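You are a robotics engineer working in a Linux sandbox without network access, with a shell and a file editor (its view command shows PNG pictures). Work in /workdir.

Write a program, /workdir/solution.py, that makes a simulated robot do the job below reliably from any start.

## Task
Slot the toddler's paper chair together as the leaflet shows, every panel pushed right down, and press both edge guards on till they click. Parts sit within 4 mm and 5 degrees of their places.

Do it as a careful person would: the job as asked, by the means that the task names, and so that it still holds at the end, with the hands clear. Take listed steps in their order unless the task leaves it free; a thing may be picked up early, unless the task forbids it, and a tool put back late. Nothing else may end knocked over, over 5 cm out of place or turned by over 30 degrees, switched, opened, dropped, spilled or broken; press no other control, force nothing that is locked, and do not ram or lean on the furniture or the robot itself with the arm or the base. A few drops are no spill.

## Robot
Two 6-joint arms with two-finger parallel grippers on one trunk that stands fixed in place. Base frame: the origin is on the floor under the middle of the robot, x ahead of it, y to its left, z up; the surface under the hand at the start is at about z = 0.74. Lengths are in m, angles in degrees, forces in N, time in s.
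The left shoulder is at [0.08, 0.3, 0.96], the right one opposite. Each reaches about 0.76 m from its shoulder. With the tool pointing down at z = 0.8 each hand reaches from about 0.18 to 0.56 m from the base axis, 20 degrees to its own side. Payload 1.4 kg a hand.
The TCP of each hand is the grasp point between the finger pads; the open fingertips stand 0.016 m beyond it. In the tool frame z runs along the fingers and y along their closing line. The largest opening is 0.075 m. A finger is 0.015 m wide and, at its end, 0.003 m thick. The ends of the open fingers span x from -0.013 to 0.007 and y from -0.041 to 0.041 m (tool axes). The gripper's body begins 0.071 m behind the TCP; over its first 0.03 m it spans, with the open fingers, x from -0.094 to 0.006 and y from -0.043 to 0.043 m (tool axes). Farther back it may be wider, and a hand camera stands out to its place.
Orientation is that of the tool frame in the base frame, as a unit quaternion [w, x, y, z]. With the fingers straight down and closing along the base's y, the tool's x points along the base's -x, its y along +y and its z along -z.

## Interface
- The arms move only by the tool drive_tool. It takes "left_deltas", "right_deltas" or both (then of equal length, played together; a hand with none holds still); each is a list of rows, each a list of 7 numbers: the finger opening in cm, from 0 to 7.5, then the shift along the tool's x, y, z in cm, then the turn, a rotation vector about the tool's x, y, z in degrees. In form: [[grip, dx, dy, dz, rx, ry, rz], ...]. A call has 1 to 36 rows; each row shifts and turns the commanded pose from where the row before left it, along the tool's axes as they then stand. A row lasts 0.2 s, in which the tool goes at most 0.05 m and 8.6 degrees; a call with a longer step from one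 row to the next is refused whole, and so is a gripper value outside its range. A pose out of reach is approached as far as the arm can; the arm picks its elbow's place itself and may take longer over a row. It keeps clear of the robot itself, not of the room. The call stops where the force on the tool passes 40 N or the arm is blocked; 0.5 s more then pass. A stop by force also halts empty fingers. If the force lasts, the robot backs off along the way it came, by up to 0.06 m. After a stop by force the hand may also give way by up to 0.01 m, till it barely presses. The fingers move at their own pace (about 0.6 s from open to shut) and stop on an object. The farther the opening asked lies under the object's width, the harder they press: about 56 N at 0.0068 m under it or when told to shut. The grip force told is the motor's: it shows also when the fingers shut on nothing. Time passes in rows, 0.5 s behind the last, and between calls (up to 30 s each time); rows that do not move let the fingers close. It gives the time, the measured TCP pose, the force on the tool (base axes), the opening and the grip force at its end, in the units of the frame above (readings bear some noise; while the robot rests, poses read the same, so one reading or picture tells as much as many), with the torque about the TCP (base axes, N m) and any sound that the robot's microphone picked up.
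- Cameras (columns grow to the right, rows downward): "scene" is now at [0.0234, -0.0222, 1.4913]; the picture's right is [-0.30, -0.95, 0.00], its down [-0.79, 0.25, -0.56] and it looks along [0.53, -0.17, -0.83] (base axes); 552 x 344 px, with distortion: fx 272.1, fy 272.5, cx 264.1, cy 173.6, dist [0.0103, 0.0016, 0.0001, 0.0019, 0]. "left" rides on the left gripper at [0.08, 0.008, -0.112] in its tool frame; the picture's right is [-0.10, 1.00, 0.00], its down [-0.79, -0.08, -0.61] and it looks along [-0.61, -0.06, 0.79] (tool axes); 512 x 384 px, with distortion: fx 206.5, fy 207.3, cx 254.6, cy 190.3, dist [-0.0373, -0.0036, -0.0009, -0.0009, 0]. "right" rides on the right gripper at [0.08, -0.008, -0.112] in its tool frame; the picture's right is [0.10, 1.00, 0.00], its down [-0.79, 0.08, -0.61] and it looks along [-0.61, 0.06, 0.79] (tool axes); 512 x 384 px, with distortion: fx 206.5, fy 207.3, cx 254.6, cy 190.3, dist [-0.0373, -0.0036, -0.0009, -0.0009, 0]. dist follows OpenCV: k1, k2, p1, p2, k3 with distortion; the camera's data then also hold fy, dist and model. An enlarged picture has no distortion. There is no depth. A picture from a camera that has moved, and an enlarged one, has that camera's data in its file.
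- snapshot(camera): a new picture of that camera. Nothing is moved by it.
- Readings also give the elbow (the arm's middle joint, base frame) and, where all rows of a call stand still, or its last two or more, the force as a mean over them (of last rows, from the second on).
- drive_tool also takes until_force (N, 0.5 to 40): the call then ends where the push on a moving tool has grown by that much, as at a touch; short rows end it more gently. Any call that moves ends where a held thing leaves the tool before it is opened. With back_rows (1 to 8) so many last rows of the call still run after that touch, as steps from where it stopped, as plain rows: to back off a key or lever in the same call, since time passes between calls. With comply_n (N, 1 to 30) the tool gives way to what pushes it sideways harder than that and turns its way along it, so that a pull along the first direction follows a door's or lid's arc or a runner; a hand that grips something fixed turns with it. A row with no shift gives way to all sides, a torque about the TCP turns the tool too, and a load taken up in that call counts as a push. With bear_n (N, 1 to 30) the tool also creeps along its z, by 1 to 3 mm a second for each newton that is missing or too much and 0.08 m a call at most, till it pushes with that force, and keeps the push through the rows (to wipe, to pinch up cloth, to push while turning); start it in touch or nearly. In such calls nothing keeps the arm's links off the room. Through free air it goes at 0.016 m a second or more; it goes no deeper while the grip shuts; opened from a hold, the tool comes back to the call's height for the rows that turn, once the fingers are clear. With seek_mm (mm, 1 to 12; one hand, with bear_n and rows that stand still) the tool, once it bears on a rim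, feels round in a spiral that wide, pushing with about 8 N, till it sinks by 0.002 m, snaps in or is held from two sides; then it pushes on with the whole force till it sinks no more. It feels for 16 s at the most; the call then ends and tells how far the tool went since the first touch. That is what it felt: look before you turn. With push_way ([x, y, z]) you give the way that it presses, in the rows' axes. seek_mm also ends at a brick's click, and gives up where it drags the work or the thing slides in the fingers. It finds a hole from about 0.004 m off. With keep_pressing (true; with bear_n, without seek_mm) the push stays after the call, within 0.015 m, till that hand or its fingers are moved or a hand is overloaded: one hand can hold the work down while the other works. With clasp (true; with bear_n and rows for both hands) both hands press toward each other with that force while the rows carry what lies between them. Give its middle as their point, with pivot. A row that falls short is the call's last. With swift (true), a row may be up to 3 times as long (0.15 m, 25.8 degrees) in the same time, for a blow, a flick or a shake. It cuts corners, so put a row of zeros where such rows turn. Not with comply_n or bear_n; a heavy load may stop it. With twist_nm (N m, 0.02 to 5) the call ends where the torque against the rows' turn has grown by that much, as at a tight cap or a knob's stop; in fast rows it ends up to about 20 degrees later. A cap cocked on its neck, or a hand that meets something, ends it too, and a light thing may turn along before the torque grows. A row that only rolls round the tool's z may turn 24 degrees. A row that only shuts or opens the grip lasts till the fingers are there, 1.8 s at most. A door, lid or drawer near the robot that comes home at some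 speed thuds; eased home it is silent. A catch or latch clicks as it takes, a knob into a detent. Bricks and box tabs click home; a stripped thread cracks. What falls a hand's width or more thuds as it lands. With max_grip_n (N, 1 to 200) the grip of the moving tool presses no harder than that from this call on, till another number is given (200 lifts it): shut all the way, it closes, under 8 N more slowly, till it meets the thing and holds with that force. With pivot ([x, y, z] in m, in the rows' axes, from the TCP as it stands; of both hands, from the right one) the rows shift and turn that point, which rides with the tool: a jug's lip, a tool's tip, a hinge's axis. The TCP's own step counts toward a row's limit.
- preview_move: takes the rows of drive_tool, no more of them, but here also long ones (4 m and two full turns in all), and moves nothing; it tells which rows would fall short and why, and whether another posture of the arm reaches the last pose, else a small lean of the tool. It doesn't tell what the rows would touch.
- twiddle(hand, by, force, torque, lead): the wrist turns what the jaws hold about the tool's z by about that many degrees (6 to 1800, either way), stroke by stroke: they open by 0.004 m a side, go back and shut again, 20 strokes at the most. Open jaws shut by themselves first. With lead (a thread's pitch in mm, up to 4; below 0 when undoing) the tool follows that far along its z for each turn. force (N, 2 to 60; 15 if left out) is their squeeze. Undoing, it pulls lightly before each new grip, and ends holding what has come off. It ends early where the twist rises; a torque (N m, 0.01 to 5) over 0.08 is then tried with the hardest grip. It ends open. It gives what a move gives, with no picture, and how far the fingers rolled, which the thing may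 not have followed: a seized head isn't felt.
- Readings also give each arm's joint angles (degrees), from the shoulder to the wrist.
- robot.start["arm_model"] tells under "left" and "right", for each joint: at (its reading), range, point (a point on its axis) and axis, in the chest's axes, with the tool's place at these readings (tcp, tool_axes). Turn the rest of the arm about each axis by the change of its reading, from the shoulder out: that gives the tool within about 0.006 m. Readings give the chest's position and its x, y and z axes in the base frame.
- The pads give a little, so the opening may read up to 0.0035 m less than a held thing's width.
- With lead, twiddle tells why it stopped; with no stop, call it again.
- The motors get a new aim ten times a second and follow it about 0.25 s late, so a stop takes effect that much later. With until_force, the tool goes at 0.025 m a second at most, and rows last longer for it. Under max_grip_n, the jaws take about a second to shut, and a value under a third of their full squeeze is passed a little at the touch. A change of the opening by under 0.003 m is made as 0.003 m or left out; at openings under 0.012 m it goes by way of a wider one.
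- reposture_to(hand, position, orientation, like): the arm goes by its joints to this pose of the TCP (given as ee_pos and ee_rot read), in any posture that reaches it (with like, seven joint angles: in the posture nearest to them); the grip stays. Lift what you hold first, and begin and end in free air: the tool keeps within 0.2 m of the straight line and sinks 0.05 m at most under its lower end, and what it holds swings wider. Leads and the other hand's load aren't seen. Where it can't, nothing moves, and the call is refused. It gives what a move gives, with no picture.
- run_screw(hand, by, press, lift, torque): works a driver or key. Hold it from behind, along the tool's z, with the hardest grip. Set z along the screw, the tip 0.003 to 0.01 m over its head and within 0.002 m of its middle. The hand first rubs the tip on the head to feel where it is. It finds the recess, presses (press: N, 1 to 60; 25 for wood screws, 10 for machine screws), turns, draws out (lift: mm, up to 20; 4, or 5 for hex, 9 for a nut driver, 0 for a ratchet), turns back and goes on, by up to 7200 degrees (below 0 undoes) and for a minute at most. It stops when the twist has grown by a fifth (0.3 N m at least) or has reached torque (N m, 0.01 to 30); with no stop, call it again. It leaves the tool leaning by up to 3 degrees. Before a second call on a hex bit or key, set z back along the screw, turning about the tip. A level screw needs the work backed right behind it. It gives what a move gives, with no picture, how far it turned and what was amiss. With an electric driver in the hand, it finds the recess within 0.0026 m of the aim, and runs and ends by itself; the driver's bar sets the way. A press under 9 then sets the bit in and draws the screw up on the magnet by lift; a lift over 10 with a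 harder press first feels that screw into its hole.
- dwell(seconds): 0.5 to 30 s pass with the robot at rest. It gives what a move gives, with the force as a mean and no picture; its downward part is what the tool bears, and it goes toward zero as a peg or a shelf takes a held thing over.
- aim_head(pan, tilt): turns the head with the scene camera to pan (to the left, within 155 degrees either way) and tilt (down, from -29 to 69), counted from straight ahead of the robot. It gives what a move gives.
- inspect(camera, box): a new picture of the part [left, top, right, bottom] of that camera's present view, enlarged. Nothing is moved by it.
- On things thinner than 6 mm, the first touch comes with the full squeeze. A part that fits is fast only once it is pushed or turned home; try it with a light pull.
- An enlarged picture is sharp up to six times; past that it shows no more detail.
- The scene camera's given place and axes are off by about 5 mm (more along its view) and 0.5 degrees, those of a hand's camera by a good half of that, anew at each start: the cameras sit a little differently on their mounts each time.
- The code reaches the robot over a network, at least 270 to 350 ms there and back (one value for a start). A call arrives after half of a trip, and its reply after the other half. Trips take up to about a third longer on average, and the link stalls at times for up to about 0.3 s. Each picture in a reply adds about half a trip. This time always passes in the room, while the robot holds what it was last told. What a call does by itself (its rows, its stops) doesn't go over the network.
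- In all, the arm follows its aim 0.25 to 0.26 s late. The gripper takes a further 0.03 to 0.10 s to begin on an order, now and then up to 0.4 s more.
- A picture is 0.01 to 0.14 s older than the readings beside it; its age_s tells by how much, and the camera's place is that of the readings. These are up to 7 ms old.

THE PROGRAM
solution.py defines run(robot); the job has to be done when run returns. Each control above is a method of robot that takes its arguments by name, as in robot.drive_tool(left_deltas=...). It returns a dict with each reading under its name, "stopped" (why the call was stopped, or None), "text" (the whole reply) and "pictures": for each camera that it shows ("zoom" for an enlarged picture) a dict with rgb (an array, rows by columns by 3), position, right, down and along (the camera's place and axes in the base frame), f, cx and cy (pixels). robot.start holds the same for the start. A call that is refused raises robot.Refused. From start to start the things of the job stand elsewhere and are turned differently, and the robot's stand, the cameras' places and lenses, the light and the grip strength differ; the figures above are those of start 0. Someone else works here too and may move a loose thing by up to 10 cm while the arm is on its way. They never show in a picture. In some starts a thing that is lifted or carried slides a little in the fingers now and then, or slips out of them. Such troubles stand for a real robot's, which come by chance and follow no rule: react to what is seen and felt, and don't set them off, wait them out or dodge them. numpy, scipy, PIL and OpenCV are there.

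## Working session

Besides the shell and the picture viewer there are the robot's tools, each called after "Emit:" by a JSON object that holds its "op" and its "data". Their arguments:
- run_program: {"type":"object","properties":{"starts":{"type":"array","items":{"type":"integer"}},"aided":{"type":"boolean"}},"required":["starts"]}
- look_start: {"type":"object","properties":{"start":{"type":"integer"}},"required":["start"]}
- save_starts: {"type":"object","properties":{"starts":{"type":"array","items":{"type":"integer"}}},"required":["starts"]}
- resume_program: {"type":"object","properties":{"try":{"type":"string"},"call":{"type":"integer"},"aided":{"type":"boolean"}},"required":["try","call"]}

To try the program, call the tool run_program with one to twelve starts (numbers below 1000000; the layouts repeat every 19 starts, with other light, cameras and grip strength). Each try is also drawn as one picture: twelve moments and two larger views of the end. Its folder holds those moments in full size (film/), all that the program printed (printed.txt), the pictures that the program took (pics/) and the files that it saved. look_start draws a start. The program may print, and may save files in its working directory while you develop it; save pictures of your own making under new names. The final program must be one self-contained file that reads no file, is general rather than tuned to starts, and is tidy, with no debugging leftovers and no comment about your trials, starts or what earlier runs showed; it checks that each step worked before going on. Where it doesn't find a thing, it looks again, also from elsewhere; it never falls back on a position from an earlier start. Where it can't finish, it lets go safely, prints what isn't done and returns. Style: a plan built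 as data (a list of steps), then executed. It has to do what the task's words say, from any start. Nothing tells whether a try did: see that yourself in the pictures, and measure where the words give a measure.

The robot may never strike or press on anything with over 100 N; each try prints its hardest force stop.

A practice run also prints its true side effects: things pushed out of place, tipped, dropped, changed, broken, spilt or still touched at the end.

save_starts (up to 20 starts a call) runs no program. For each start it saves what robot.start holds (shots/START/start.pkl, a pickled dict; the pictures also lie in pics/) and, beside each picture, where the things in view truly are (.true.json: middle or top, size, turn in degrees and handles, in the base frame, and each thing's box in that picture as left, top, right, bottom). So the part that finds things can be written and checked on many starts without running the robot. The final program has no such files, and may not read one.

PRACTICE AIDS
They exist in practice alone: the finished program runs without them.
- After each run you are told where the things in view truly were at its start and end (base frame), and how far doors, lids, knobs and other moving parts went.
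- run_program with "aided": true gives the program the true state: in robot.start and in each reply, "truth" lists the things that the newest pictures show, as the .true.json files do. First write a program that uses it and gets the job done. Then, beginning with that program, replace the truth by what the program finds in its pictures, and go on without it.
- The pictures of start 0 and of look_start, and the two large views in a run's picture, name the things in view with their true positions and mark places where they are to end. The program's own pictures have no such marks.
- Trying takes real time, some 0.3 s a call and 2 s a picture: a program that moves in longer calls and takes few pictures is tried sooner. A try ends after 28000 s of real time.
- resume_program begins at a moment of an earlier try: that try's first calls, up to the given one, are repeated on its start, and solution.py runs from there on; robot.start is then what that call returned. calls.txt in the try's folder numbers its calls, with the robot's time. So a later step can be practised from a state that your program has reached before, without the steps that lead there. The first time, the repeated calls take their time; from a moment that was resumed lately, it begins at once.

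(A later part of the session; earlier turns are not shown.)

```bash
cd /workdir; ls dev/src; wc -l dev/src/*.py
```

```text
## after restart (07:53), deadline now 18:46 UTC
run 023 (src_022): 7/8 OK; 164 failed (2nd guard slipped, fell at (0.352,0.321,0.755) yaw -177 on the stand by its comb; "left hand met something on its way to the guard" x4). 023 folders are EMPTY (restart).
 near misses: 169 (rib slip; "frame is not where it was"; force stop 45N; guard not where it was x2; guard does not go into slots), 170 (right arm cannot reach there; guard not where it was), 152 (red slat not seen right down)
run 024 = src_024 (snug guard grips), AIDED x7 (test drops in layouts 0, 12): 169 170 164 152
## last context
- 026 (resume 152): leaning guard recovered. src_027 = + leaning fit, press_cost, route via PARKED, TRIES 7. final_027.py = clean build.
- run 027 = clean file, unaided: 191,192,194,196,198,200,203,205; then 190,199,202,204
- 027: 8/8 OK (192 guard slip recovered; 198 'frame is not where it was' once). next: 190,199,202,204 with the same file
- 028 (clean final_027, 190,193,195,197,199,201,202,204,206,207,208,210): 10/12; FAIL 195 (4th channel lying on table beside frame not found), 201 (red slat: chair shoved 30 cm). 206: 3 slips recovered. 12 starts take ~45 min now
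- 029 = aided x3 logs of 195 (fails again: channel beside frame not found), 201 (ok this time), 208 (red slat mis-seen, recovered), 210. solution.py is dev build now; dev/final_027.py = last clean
10_base.py
20_shapes.py
30_vision.py
40_arm.py
45_fallen.py
50_hand.py
60_cell.py
65_grips.py
70_panels.py
75_slats.py
80_guards.py
85_frame.py
90_run.py
    74 dev/src/10_base.py
   131 dev/src/20_shapes.py
   342 dev/src/30_vision.py
   164 dev/src/40_arm.py
   146 dev/src/45_fallen.py
   359 dev/src/50_hand.py
   333 dev/src/60_cell.py
   325 dev/src/65_grips.py
   233 dev/src/70_panels.py
   128 dev/src/75_slats.py
   364 dev/src/80_guards.py
    95 dev/src/85_frame.py
   124 dev/src/90_run.py
  2818 total
```

```bash
cd /workdir/runs/029_start195; ls | head -20; ls | wc -l; head -c 6000 notes.txt
```

```text
calls.txt
ck_0.pkl
ck_1.pkl
ck_2.pkl
ck_3.pkl
ck_4.pkl
ck_5.pkl
ck_6.pkl
ck_7.pkl
ck_8.pkl
ck_9.pkl
film
film.png
log.pkl
notes.txt
obs049.pkl
obs052.pkl
obs056.pkl
obs060.pkl
obs112.pkl
79
   camera left [-0.1  0.1 -1.6  0.1 -0.   0.1] (np.float64(0.9318181818181818), 132)
   camera right [-0.4 -0.8  1.4 -0.   0.   0. ] (np.float64(0.9621212121212122), 132)
   #### 0 frame
   found frame 0.86
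   found stand 0.85
   channel [ 0.477 -0.438  0.773] 0.82/161 0.55/40
   channel [ 0.602 -0.062  0.775] 0.23/78 0.17/18
   channel [ 0.685 -0.067  0.776] 0.23/70 0.29/35
   channel [ 0.691 -0.044  0.776] 0.07/67 0.12/34
   channel [ 0.615 -0.059  0.775] 0.13/61 0.00/29
   channel [ 0.627 -0.069  0.775] 0.16/124 0.10/39
   channel [ 0.628 -0.086  0.775] 0.25/120 0.42/40
   channel [ 0.595 -0.065  0.776] 0.15/102 0.07/29
   channel [ 0.622 -0.068  0.775] 0.17/92 0.14/29
   channel [ 0.68  -0.046  0.776] 0.11/97 0.08/39
   found frame 0.84
   found stand 0.86
   channel [ 0.491 -0.32   0.774] 0.80/162 0.75/40
   channel [ 0.681 -0.066  0.776] 0.17/53 0.27/30
   channel [ 0.616 -0.059  0.776] 0.26/61 0.21/29
   channel [ 0.679 -0.042  0.775] 0.07/70 0.06/31
   channel [ 0.68  -0.061  0.776] 0.17/36 0.26/23
   channel [ 0.471 -0.434  0.775] 0.80/161 0.75/40
   channel [ 0.634 -0.063  0.776] 0.15/127 0.17/40
   channel [ 0.532 -0.134  0.776] 0.18/135 0.17/29
   channel [ 0.624 -0.07   0.775] 0.17/94 0.10/29
   channel [ 0.511 -0.066  0.776] 0.12/148 0.05/38
   found frame 0.64
   found frame 0.85
   found stand 0.85
   channel [ 0.477 -0.44   0.773] 0.86/161 0.53/40
   channel [ 0.491 -0.322  0.774] 0.94/161 0.80/40
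   channel [ 0.688 -0.068  0.776] 0.34/50 0.44/27
   channel [ 0.615 -0.062  0.775] 0.03/33 0.00/16
   channel [ 0.626 -0.062  0.776] 0.28/86 0.11/35
   channel [ 0.682 -0.045  0.776] 0.04/74 0.03/36
   channel [ 0.638 -0.072  0.776] 0.16/86 0.03/29
   channel [ 0.519 -0.139  0.776] 0.16/146 0.14/36
   channel [ 0.516 -0.058  0.776] 0.16/133 0.07/29
   channel [ 0.55  -0.123  0.775] 0.24/123 0.24/29
   frame 7.5 [-45.   0.   0.   0.  -0.   4.]
obs 49 l hand 1.4 -3.8 -4.3 0.6 -1.4 0.1 | hold  | all 0.73/563 0.83/587 part 0.00/0 0.00/0 | fr 0.1 0.2 0
obs 52 l hand 1.2 0.5 -1.9 0.3 -0.4 0.2 | hold  | all 0.74/989 0.85/1154 part 0.76/386 0.85/563 | fr -0.1 -0.1
obs 56 l hand -0.4 1.4 -0.1 0.1 -0.1 -0.1 | hold  | all 0.76/901 0.86/1063 part 0.78/326 0.86/537 | fr 0.0 0.0 0
obs 60 l hand 0.2 -0.5 0.2 0.1 0.1 -0.1 | hold  | all 0.76/706 0.85/929 part 0.71/233 0.85/507 | fr -0.1 -0.2
   found frame 0.84
   found stand 0.86
   channel [ 0.478 -0.439  0.774] 0.84/161 0.62/40
   channel [ 0.689 -0.061  0.776] 0.33/39 0.27/26
   channel [ 0.678 -0.058  0.776] 0.14/96 0.21/39
   channel [ 0.668 -0.075  0.775] 0.37/57 0.43/23
   channel [ 0.567 -0.056  0.775] 0.20/61 0.14/29
   channel [ 0.686 -0.059  0.775] 0.24/68 0.21/39
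   channel [ 0.686 -0.081  0.775] 0.21/108 0.28/40
   channel [ 0.668 -0.055  0.775] 0.17/105 0.28/40
   channel [ 0.487 -0.089  0.776] 0.40/96 0.41/27
   channel [ 0.694 -0.096  0.775] 0.25/73 0.32/31
   glimpsed channel 0 None
   found frame 0.82
   found stand 0.85
   channel [ 0.478 -0.439  0.774] 0.83/162 0.57/40
   channel [ 0.491 -0.32   0.775] 0.80/162 0.78/40
   channel [ 0.685 -0.064  0.775] 0.12/25 0.11/19
   channel [ 0.685 -0.057  0.775] 0.35/54 0.33/33
   channel [ 0.682 -0.041  0.776] 0.17/69 0.16/38
   channel [ 0.607 -0.061  0.775] 0.17/41 0.13/23
   channel [ 0.669 -0.056  0.775] 0.17/103 0.20/40
   channel [ 0.688 -0.08   0.776] 0.17/104 0.20/40
   channel [ 0.692 -0.095  0.775] 0.29/70 0.41/29
   channel [ 0.465 -0.088  0.776] 0.38/93 0.52/29
   found frame 0.84
   found stand 0.85
   channel [ 0.688 -0.059  0.775] 0.21/33 0.25/24
   channel [ 0.691 -0.055  0.776] 0.37/59 0.34/38
   channel [ 0.6   -0.057  0.775] 0.11/36 0.06/16
   channel [ 0.677 -0.059  0.775] 0.12/101 0.23/40
   channel [ 0.683 -0.073  0.775] 0.34/68 0.33/27
   channel [ 0.48  -0.08   0.776] 0.29/82 0.00/19
   channel [ 0.669 -0.056  0.776] 0.13/107 0.17/40
   channel [ 0.699 -0.099  0.776] 0.29/62 0.38/26
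   channel [ 0.67  -0.089  0.775] 0.21/117 0.41/37
   channel [ 0.472 -0.063  0.775] 0.17/138 0.22/37
   glimpsed channel 0 None
   watch right [ -30. -143.  261.] [ -29.   22.   79.   59.   51. -112.] 11.0 20
obs 112 r hand -14.1 -13.6 -16.5 1.5 1.2 -6.7 | hold  | all 0.55/474 0.19/159 part 0.00/0 0.00/0 | fr 0.5 0.1 0
   glimpsed channel 0 None
   watch right [   5. -134.  127.] [-14.  28. 103.  24.  44. -87.] 10.1 20
obs 117 r hand 1.2 5.3 -3.1 -0.0 -0.8 -0.0 | hold  | all 0.63/326 0.45/257 part 0.00/0 0.00/0 | fr -0.8 -0.3
   dragged [ 7. -2.  0.  0. -0.  1.]
frame: the channel is not found
   found frame 0.84
   found stand 0.85
   channel [ 0.478 -0.439  0.773] 0.88/161 0.60/40
   channel [ 0.491 -0.321  0.774] 0.94/161 0.80/40
   channel [ 0.691 -0.057  0.776] 0.28/50 0.30/33
   channel [ 0.68  -0.05   0.775] 0.09/88 0.11/38
   channel [ 0.654 -0.061  0.775] 0.14/28 0.19/16
   channel [ 0.559 -0.082  0.776] 0.49/83 0.57/23
   channel [ 0.686 -0.081  0.775] 0.18/109 0.20/40
   channel [ 0.669 -0.052  0.776] 0.15/101 0.23/40
   channel [ 0.478 -0.091  0.776] 0.31/112 0.26/31
   channel [ 0.694 -0.095  0.775] 0.27/79 0.31/29
   found frame 0.83
   found stand 0.85
   channel [ 0.5   -0.446  0.775] 0.54/162 0.23/40
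   channel [ 0.686 -0.06   0.775] 0.34/44 0.39/31
   channel [ 0.684 -0.06   0.775] 0.31/55 0.31/32
   channel [ 0.599 -0.06   0.775] 0.17/42 0.22/23
   channel [ 0.491 -0.32   0.775] 0.80/162 0.75/40
   channel [ 0.682 -0.05   0.776] 0.12/86 0.10/39
   channel [ 0.668 -0.072  0.775] 0.45/55 0.54/24
   channel [ 0.698 -0.066  0.776] 0.22/45 0.31/26
   channel [ 0.689 -0.073  0.775] 0.19/91 0.34/38
   channel [ 0.484 -0.087  0.776] 0.58/95 0.36/25
   glimpsed channel 0 None
   watch right [ -30. -143.  261.] [ -29.   25.   78.   59.   51. -107.] 10.9 20
obs 150 r hand 1.4 2.1 8.6 -0.3 -0.2 -0.2 | hold  | all 0.62/514 0.50/322 part 0.00/0 0.00/0 | fr -0.2 0.5 
   fallen channel 66 0.82/257 [ 0.475 -0.436  0.776] -22 [-0.04  0.08  1.  ]
   found frame 0.84
   found stand 0.85
   channel [ 0.477 -0.439  0.773] 0.85/161 0.50/40
   channel [ 0.49  -0.321  0.774] 0.93/161 0
```

```bash
cd /workdir/dev; cat src/60_cell.py
```

```text
# ---------------------------------------------------------------- what stands where

HEAD_AIMS = (0, 53), (8, 58), (-6, 50)
ON_TABLE = spread([2, 2, 0.3], [0.05, 0.05, 0.4])
IN_HAND = spread([3, 2, 3], [0.6, 2.5, 0.6]), spread([3, 2, 3], [2.2, 2.5, 1])  # thin things, wide things
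GUARD_IN_HAND = spread([2, 2, 0.5], [1.2, 0.6, 0.6])  # in the camera's axes; it cannot tell so small a thing's distance
TABLE = Body("table", Shape([((-300, 1500), (-1500, 1500), (640, 740))]), np.eye(4))
TRUNK = Body("trunk", Shape([((-300, 170), (-450, 450), (640, 862)), ((-300, 10), (-70, 70), (640, 1600)),
                             ((-300, 80), (-110, 110), (1400, 1600))]), np.eye(4))
RACK = [("rear bar", BAR, 0, -119, "brown"), ("front bar", BAR, 0, -85, "brown"),  # panels in the stand's axes
        ("right rib", RIB, 40, -51, "brown"), ("middle rib", RIB, 40, -17, "brown"), ("left rib", RIB, 40, 17, "brown"),
        ("yellow slat", SLAT, 0, 51, "yellow"), ("green slat", SLAT, 0, 85, "green"), ("red slat", SLAT, 0, 119, "red")]
SHAPES = {"channel": CHANNEL, **{name: shape for name, shape, *_ in RACK}}


class Cell:
    """The robot and everything on its table."""

    def __init__(self, robot):
        self.robot, self.reading = robot, dict(robot.start)
        self.left, self.right = self.hands = Hand(self, "left"), Hand(self, "right")
        self.head_fix, self.wide, self.edge = np.eye(4), None, 0.0
        self.frame = Body("frame", FRAME, shift(Z * TABLE_TOP))
        self.stand = Body("stand", STAND, shift(Z * TABLE_TOP), "grey")
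        self.things = [self.frame, self.stand, *self.racked()]
        self.beyond, self.lost = [], []

    def call(self, control, **arguments):
        try:
            reply = getattr(self.robot, control)(**arguments)
        except self.robot.Refused as refusal:
            raise Trouble(f"{control} was refused: {refusal}") from None
        self.reading.update(reply)
        for hand in self.hands:
            if hand.load:
                hand.load.T = hand.where() @ hand.hold
                if hand.load.shape is GUARD and any(sound in str(reply.get("heard")) for sound in ("snap", "click")):
                    hand.command = hand.read() if reply["stopped"] else hand.command
                    raise Clicked("a guard clicked on")
                if hand.tells("opening") < hand.width - 3.5 * MM:
                    part, part.on, hand.load, hand.command = hand.load, None, None, hand.read()
                    raise Trouble(f"the {part.name} slipped out of the {hand.side} hand")
        return reply

    def racked(self):
        """The panels as the stand holds them."""
        return [Body(name, shape, self.stand.T @ shift([x * MM, y * MM, PLATE * MM - shape.hull[0, 2]]), colour,
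                     self.stand) for name, shape, x, y, colour in RACK]

    def waiting(self, name):
        """The parts of this name that are not in the chair yet."""
        parts = [body for body in self.things if body.name == name and body.on is not self.frame]
        if not parts:
            raise Missing(f"the {name} is not found")
        return parts

    def placed(self, name, place):
        """The part of this name that was let go at a place in the chair, if there is one."""
        return next((part for part in self.group(self.frame) if part.name == name
                     and np.linalg.norm((part.T - self.frame.T @ place)[:2, 3]) < 0.02), None)

    def group(self, body):
        return [body] + [part for part in self.things if part.on is body]

    def put(self, body, T):
        """Notes a new pose for a body and all that is slotted into it."""
        Freedom(self.group(body), body.T, ON_TABLE).move_to(T)

    def holder(self):
        return next((hand for hand in self.hands if hand.load), None)

    def other(self, hand):
        return self.right if hand is self.left else self.left

    def fixtures(self, but=None):
        return [TABLE, TRUNK, *self.beyond, *(body for body in self.things if body is not but)]

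    def obstacles(self, hand):
        return self.fixtures(hand.load) + self.other(hand).bodies()

    def make_way(self, hand):
        """Parks the other hand."""
        self.other(hand).park()

    # ------------------------------------------------------------ pictures

    def head_view(self, points=None):
        """The scene camera's picture, enlarged on these points if any are given."""
        if points is None:
            picture = self.call("snapshot", camera="scene")["pictures"]["scene"]
        else:
            picture = self.call("inspect", camera="scene", box=self.wide.box_round(points, 6))["pictures"]["zoom"]
        return View(picture, camera_pose(picture) @ self.head_fix, self.left.bodies() + self.right.bodies())

    def hand_view(self, hand, points=None):
        if points is None:
            picture = self.call("snapshot", camera=hand.side)["pictures"][hand.side]
        else:
            box = hand.camera.box_round(apply(inverse(hand.where()), points), 2.5)
            picture = self.call("inspect", camera=hand.side, box=box)["pictures"]["zoom"]
        covers = hand.bodies()[:1] + self.other(hand).bodies()
        return View(picture, hand.where() @ hand.camera.T, covers)

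    def observe(self, hand, points, loose=(), detail=None, apart=None):
        """Corrects the places of a hand, its load and the things around from new pictures, and returns these.

        The scene camera is enlarged on points, the hand's on detail. loose pairs parts with how far they may be off;
        apart is a part that is left out of it.
        """
        near = [self.hand_view(hand)] + ([] if detail is None else [self.hand_view(hand, detail)])
        views = near + [self.head_view(points)]
        known = [b for b in self.things if b is not apart]
        standing = [b for b in known if b.on is not hand]
        tool = Body("tool", None, hand.where())
        held = [hand.load] if hand.load else []
        freedoms = [Freedom(self.group(b), b.T, ON_TABLE) for b in standing if not b.on]
        for freedom in freedoms[:2]:
            members = [b for b in freedom.members if b is not apart]
            if agreement(views[-1:], members, self.things)[1] > 100:
                share = match(freedom, views[-1:], members, self.things, (0.9, 4), 0.68)
                if share < (0.55 if members[1:] else 0.45) + 0.12 * (np.linalg.norm(freedom.gone[:2]) > 0.012):
                    raise Unclear(f"the {members[0].name} is not where it was")
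        doubt = hand.offsets.doubt(tool.T)
        riding = [tool, *near, *(view.covers[0] for view in near), *held]
        freedoms.append(Freedom(riding, tool.T, spread(3 + 5 * doubt, 0.9 + 1.4 * doubt)))
        match(freedoms[-1], near, standing, self.things, (1, 1.6, 2.6), 0.66)
        singles = [Freedom([part], part.T, sigma) for part, sigma in loose]
        for single in singles:
            match(single, views, single.members, self.things, (1, 2.5), 0.66)
        plain = agreement(views[-1:], held, self.things)[1] > 45
        for part in held:
            if part.shape is GUARD:
                singles.append(Freedom([part], pose(near[0].T[:3, :3], part.T[:3, 3]), GUARD_IN_HAND))
            else:
                singles.append(Freedom([part], tool.T, IN_HAND[hand.width > 0.02]))
            match(singles[-1], views, held, self.things, (0.4 if plain else 0.1, 1, 2.5), 0.8 if plain else 0.5)
        covariances = refine(freedoms + singles, views, known, self.things, (3, 3, 2, 2, 2, 2))
        share, count = agreement(near, standing, self.things)
        if share > 0.52 and count >= 20:
            hand.offsets.learn(hand.joints(), tool.T, covariances[len(freedoms) - 1])
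        elif count >= 100:
            raise Unclear(f"the {hand.side} hand's camera does not show what it should")
        if held and not plain:  # as far as the tool's fit is not believed, its load goes back with it
            unlearnt = twist(tool.T, hand.where())
            size = max(np.linalg.norm(unlearnt * [1, 1, 1, 0.1, 0.1, 0.1]), 1.5 * MM)
            Freedom(held, tool.T, None).move(unlearnt * (1 - 1.5 * MM / size))
        self.note_holds()
        return views

    def note_holds(self):
        for hand in self.hands:
            if hand.load:
                hand.hold = inverse(hand.where()) @ hand.load.T

    def measure(self, hand, part, sigma, points, detail, guesses=(np.eye(4),)):
        """Fits a part to the pictures of an idle hand and of the head, from each of some guesses in its own axes.

        Returns the share of its edges that agree.
        """
        views, fits = self.observe(hand, points, (), detail, part), []
        for part.T in part.T @ np.array(guesses):
            share = match(Freedom([part], part.T, sigma), views, [part], self.things, (0.3, 1, 1.8), 0.8)
            if part.shape is SLAT:
                slide(views[-1], part, self.things)
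                share = match(Freedom([part], part.T, sigma), views, [part], self.things, (0.3,), 0.8)
            fits.append((share, part.T))
        print("   guesses", np.round([share for share, _ in fits], 2))  # dev
        share, part.T = max(fits, key=lambda fit: fit[0])
        self.note_holds()
        print("   measured", round(share, 2), ["%.2f/%d" % agreement([v], [part], self.things) for v in views])  # dev
        return share

    # ------------------------------------------------------------ finding things

    def find(self, body, xs, ys, yaws):
        """Finds the frame or the stand, with all that is slotted into it. Returns the view that shows it."""
        group, home, fits = self.group(body), body.T, []
        swept = itertools.islice(sweep(self.wide, group, xs, ys, heading(home) + yaws * DEG), 4)
        for T in itertools.chain([home] if self.beyond else [], swept):
            self.put(body, T)
            view = self.head_view(np.vstack([member.corners() for member in group]))
            before, fine = view.T, Freedom(group, body.T, spread([6, 6, 0.1], [0.01, 0.01, 1.5]))
            search(fine, [view], group)
            refine([fine, Freedom([view], view.T, self.head_spread())], [view], group)
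            fits.append((agreement([view], group, self.things if self.beyond else group)[0], body.T, view))
            print("   found", body.name, round(fits[-1][0], 2))  # dev
            view.T = before
            self.put(body, home)
            if fits[-1][0] > 0.73:
                break
        share, T, view = max(fits, key=lambda fit: fit[0], default=(0, None, None))
        if share > 0.55:
            self.put(body, T)
            return view
        if self.beyond and group == [self.stand]:
            return self.head_view(body.corners())
        raise Unclear(f"the {body.name} is not found")

    def head_spread(self):
        return spread([4, 4, 7], 0.4) * (0.1 if self.beyond else 1)

    def find_furniture(self):
        """Finds frame and stand, and levels the scene camera by them."""
        views = [self.find(self.frame, np.arange(0.28, 0.7, 0.008), np.arange(-0.28, 0.3, 0.008),
                           np.arange(-42, 43, 3))]
        views.append(self.find(self.stand, np.arange(0.26, 0.7, 0.01), self.frame.T[1, 3] + np.arange(0.22, 0.5, 0.006),
                               np.arange(-27, 28, 3)))
        before = views[0].T
        freedoms = [Freedom(self.group(body), body.T, spread([8, 8, 0.1], [0.01, 0.01, 1.5]))
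                    for body in (self.frame, self.stand)]
        freedoms.append(Freedom(views, before, self.head_spread()))
        refine(freedoms, views, self.group(self.frame) + self.group(self.stand), reaches=(7, 6, 5, 4, 3, 2, 2, 2))
        self.head_fix, self.wide.T = (moved(T, twist(before, views[0].T)) for T in (self.head_fix, self.wide.T))

    def missing(self, name):
        return sum(step.part == name for step in PLAN) - sum(body.name == name for body in self.things)

    def find_channels(self):
        """Finds the channels that still lie to the right of the frame."""
        probe = Body("channel", CHANNEL, shift(Z * (TABLE_TOP + PLATE * MM - CHANNEL.hull[0, 2])))
        top = np.array(list(itertools.product(np.linspace(-135, 135, 10), (-15, 0, 15), [26.5]))) * MM
        self.wide.blank("brown", self.things, probe.corners()[:, 2].max())
        xs, ys = np.arange(0.24, 0.7, 0.008), np.arange(-0.75, self.frame.T[1, 3] - 0.1, 0.005)
        places = sweep(self.wide, [probe], xs, ys, np.arange(-45, 46, 3) * DEG, self.things[:], top)
        found = []
        for T in itertools.islice((T for T in places if overlap(Body("channel", CHANNEL, T), found) < 0.3), 10):
            channel = Body("channel", CHANNEL, T)
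            view = self.head_view(channel.corners())
            freedom = Freedom([channel], T @ shift(Z * CHANNEL.hull[1, 2]), spread([6, 5, 2], [5, 0.4, 2]))
            search(freedom, [view], [channel], self.things, 900)
            refine([freedom], [view], [channel], self.things)
            if 0.5 < agreement([view], [channel], self.things)[0] < 0.9:
                gain, fitted = best_side_up(channel, [view], self.things)
                channel = fitted if gain > 30 else channel
            print("   channel", channel.T[:3, 3].round(3), "%.2f/%d" % agreement([view], [channel], self.things), "%.2f/%d" % agreement([view], [channel], self.things, True))  # dev
            share = agreement([view], [channel], self.things)[0]
            if overlap(channel, found) < 0.05 and share > (0.68 if self.lost else 0.6):
                found.append(channel)
                self.things.append(channel)
            if not self.missing("channel"):
                break

    def look_from_aside(self, part):
        """Pictures of a part that is not among the known things yet, by the head and the nearer empty hand."""
        spot, views = apply(inverse(self.frame.T), part.T[:3, 3]), None
        hand = self.other(self.holder()) if self.holder() else self.left if spot[1] > -0.03 else self.right
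        self.things.append(part)
        with contextlib.suppress(Trouble):
            post_watcher(self, hand, spot, self.things, 0.8)
            views = self.observe(hand, part.corners(), apart=part)
        with contextlib.suppress(Trouble):
            hand.park()
        self.things.remove(part)
        if not views:
            self.find_furniture()
        return views or [self.head_view(part.corners())]

    def find_fallen(self, part, scatter):
        """Looks round where a part was lost, and then closely at the likeliest place."""
        places = [self.frame.T @ step.place for step in PLAN if step.part == part.name]
        slots = places + [body.T for body in self.racked() if body.name == part.name]
        views = [self.head_view(cube_round(np.r_[part.T[:2, 3], 0.8], np.r_[0.13 + scatter, 0.13 + scatter, 0.04]))]
        gain, probe = best_fit(part, slots + fallen_poses(part, views, self.things, scatter), views, self.things)
        print("   glimpsed", part.name, round(gain), probe and probe.T[:3, 3].round(3))  # dev
        if gain > 4 or scatter > 0.1:
            if gain <= 4:
                probe = Body(part.name, part.shape, pose(Z * heading(part.T), [*part.T[:2, 3], 0.8]), part.colour)
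            views = self.look_from_aside(probe)
            poses = fallen_poses(probe, views, self.things, 0.025 if gain > 4 else 0.07, 30000)
            gain, probe = best_fit(part, [probe.T, *slots, *poses], views, self.things)
        if gain > 4:
            gain, probe = best_side_up(probe, views, self.things)
        if gain > 8:
            print("   fallen", part.name, round(gain), "%.2f/%d" % agreement(views, [probe], self.things), probe.T[:3, 3].round(3), round(heading(probe.T) / DEG), probe.T[2, :3].round(2))  # dev
            near = [0.008, 0.008, 0.02 if part.shape is SLAT else 0.01]
            if probe.T[2, 2] > 0.95 and any((abs(twist(T, probe.T)[:3]) < near).all() for T in places):
                probe.on = self.frame
            self.things.append(probe)

    def survey(self):
        """With both arms parked: finds everything that is not in a hand, with the head turned otherwise if need be."""
        self.lost += [body for body in self.things if not body.on and body.name in SHAPES]
        for aim, scatter in zip(HEAD_AIMS, (0.07, 0.11, 0.2)):
            self.call("aim_head", pan=aim[0], tilt=aim[1])
            self.wide = self.head_view()
            self.things = [b for b in self.things if b.on or b in (self.frame, self.stand)]
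            try:
                self.find_furniture()
            except Unclear:
                if aim == HEAD_AIMS[-1]:
                    raise
                continue
            if self.missing("channel"):
                self.find_channels()
            for part in self.lost:
                if self.missing(part.name) and overlap(part, [b for b in self.things if b.name == part.name]) < 0.5:
                    self.find_fallen(part, scatter)
            if not any(map(self.missing, SHAPES)):
                self.lost = []
                break
        if not self.beyond:
            self.beyond, self.edge = self.unknown_ground(), self.table_edge()

    def table_edge(self):
        """How far ahead the table begins: where the colour sets in that it has between the frame's sides."""
        inner = apply(self.frame.T, [(x, y, 0) for x in np.linspace(-0.13, -0.02, 9)
                                     for y in np.linspace(-0.06, 0.06, 9)])
        xs = np.arange(0.1, self.frame.corners()[:, 0].min() + 0.02, 0.002)
        strip = np.array([[(x, y, TABLE_TOP) for y in np.arange(-0.4, 0.4, 0.01)] for x in xs])
        table, hues = (np.diff(self.wide.at(self.wide.tones, points)) for points in (inner, strip))
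        alike = (np.linalg.norm(hues - np.median(table, axis=0), axis=2) < 0.08).mean(1)
        rises = np.convolve(alike, np.repeat((1, -1), 8) / 8, "valid")
        return xs[8 + rises.argmax()] if rises.max() > 0.3 else TRUNK.shape.hull[1, 0]

    def unknown_ground(self):
        """Boxes that keep the arms from whatever else stands behind the channels or left of the stand."""
        back = max(channel.corners()[:, 0].max() for channel in self.waiting("channel")) / MM + 30
        side, left = (f(b.corners()[:, 1]) / MM for f, b in ((np.min, self.frame), (np.max, self.stand)))
        return [Body("beyond", Shape([box]), np.eye(4)) for box in (((back, 1200), (-900, side - 30), (740, 1010)),
                                                                  ((100, 1200), (left + 50, 1200), (740, 870)))]

    def open_view(self):
        """Raises both hands and swings them out of the scene camera's way."""
        rows = {}
        for hand in self.hands:
            raised = hand.arm.solve(shift(Z * 0.12) @ hand.command)[0][0]
            rows[hand.side + "_deltas"] = hand.rows(hand.paced([hand.aim(), raised, PARKED]))
        length = max(map(len, rows.values()))
        self.call("drive_tool", **{k: r + [[r[-1][0], 0, 0, 0, 0, 0, 0]] * (length - len(r)) for k, r in rows.items()})
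        for hand in self.hands:
            hand.align_camera()
```

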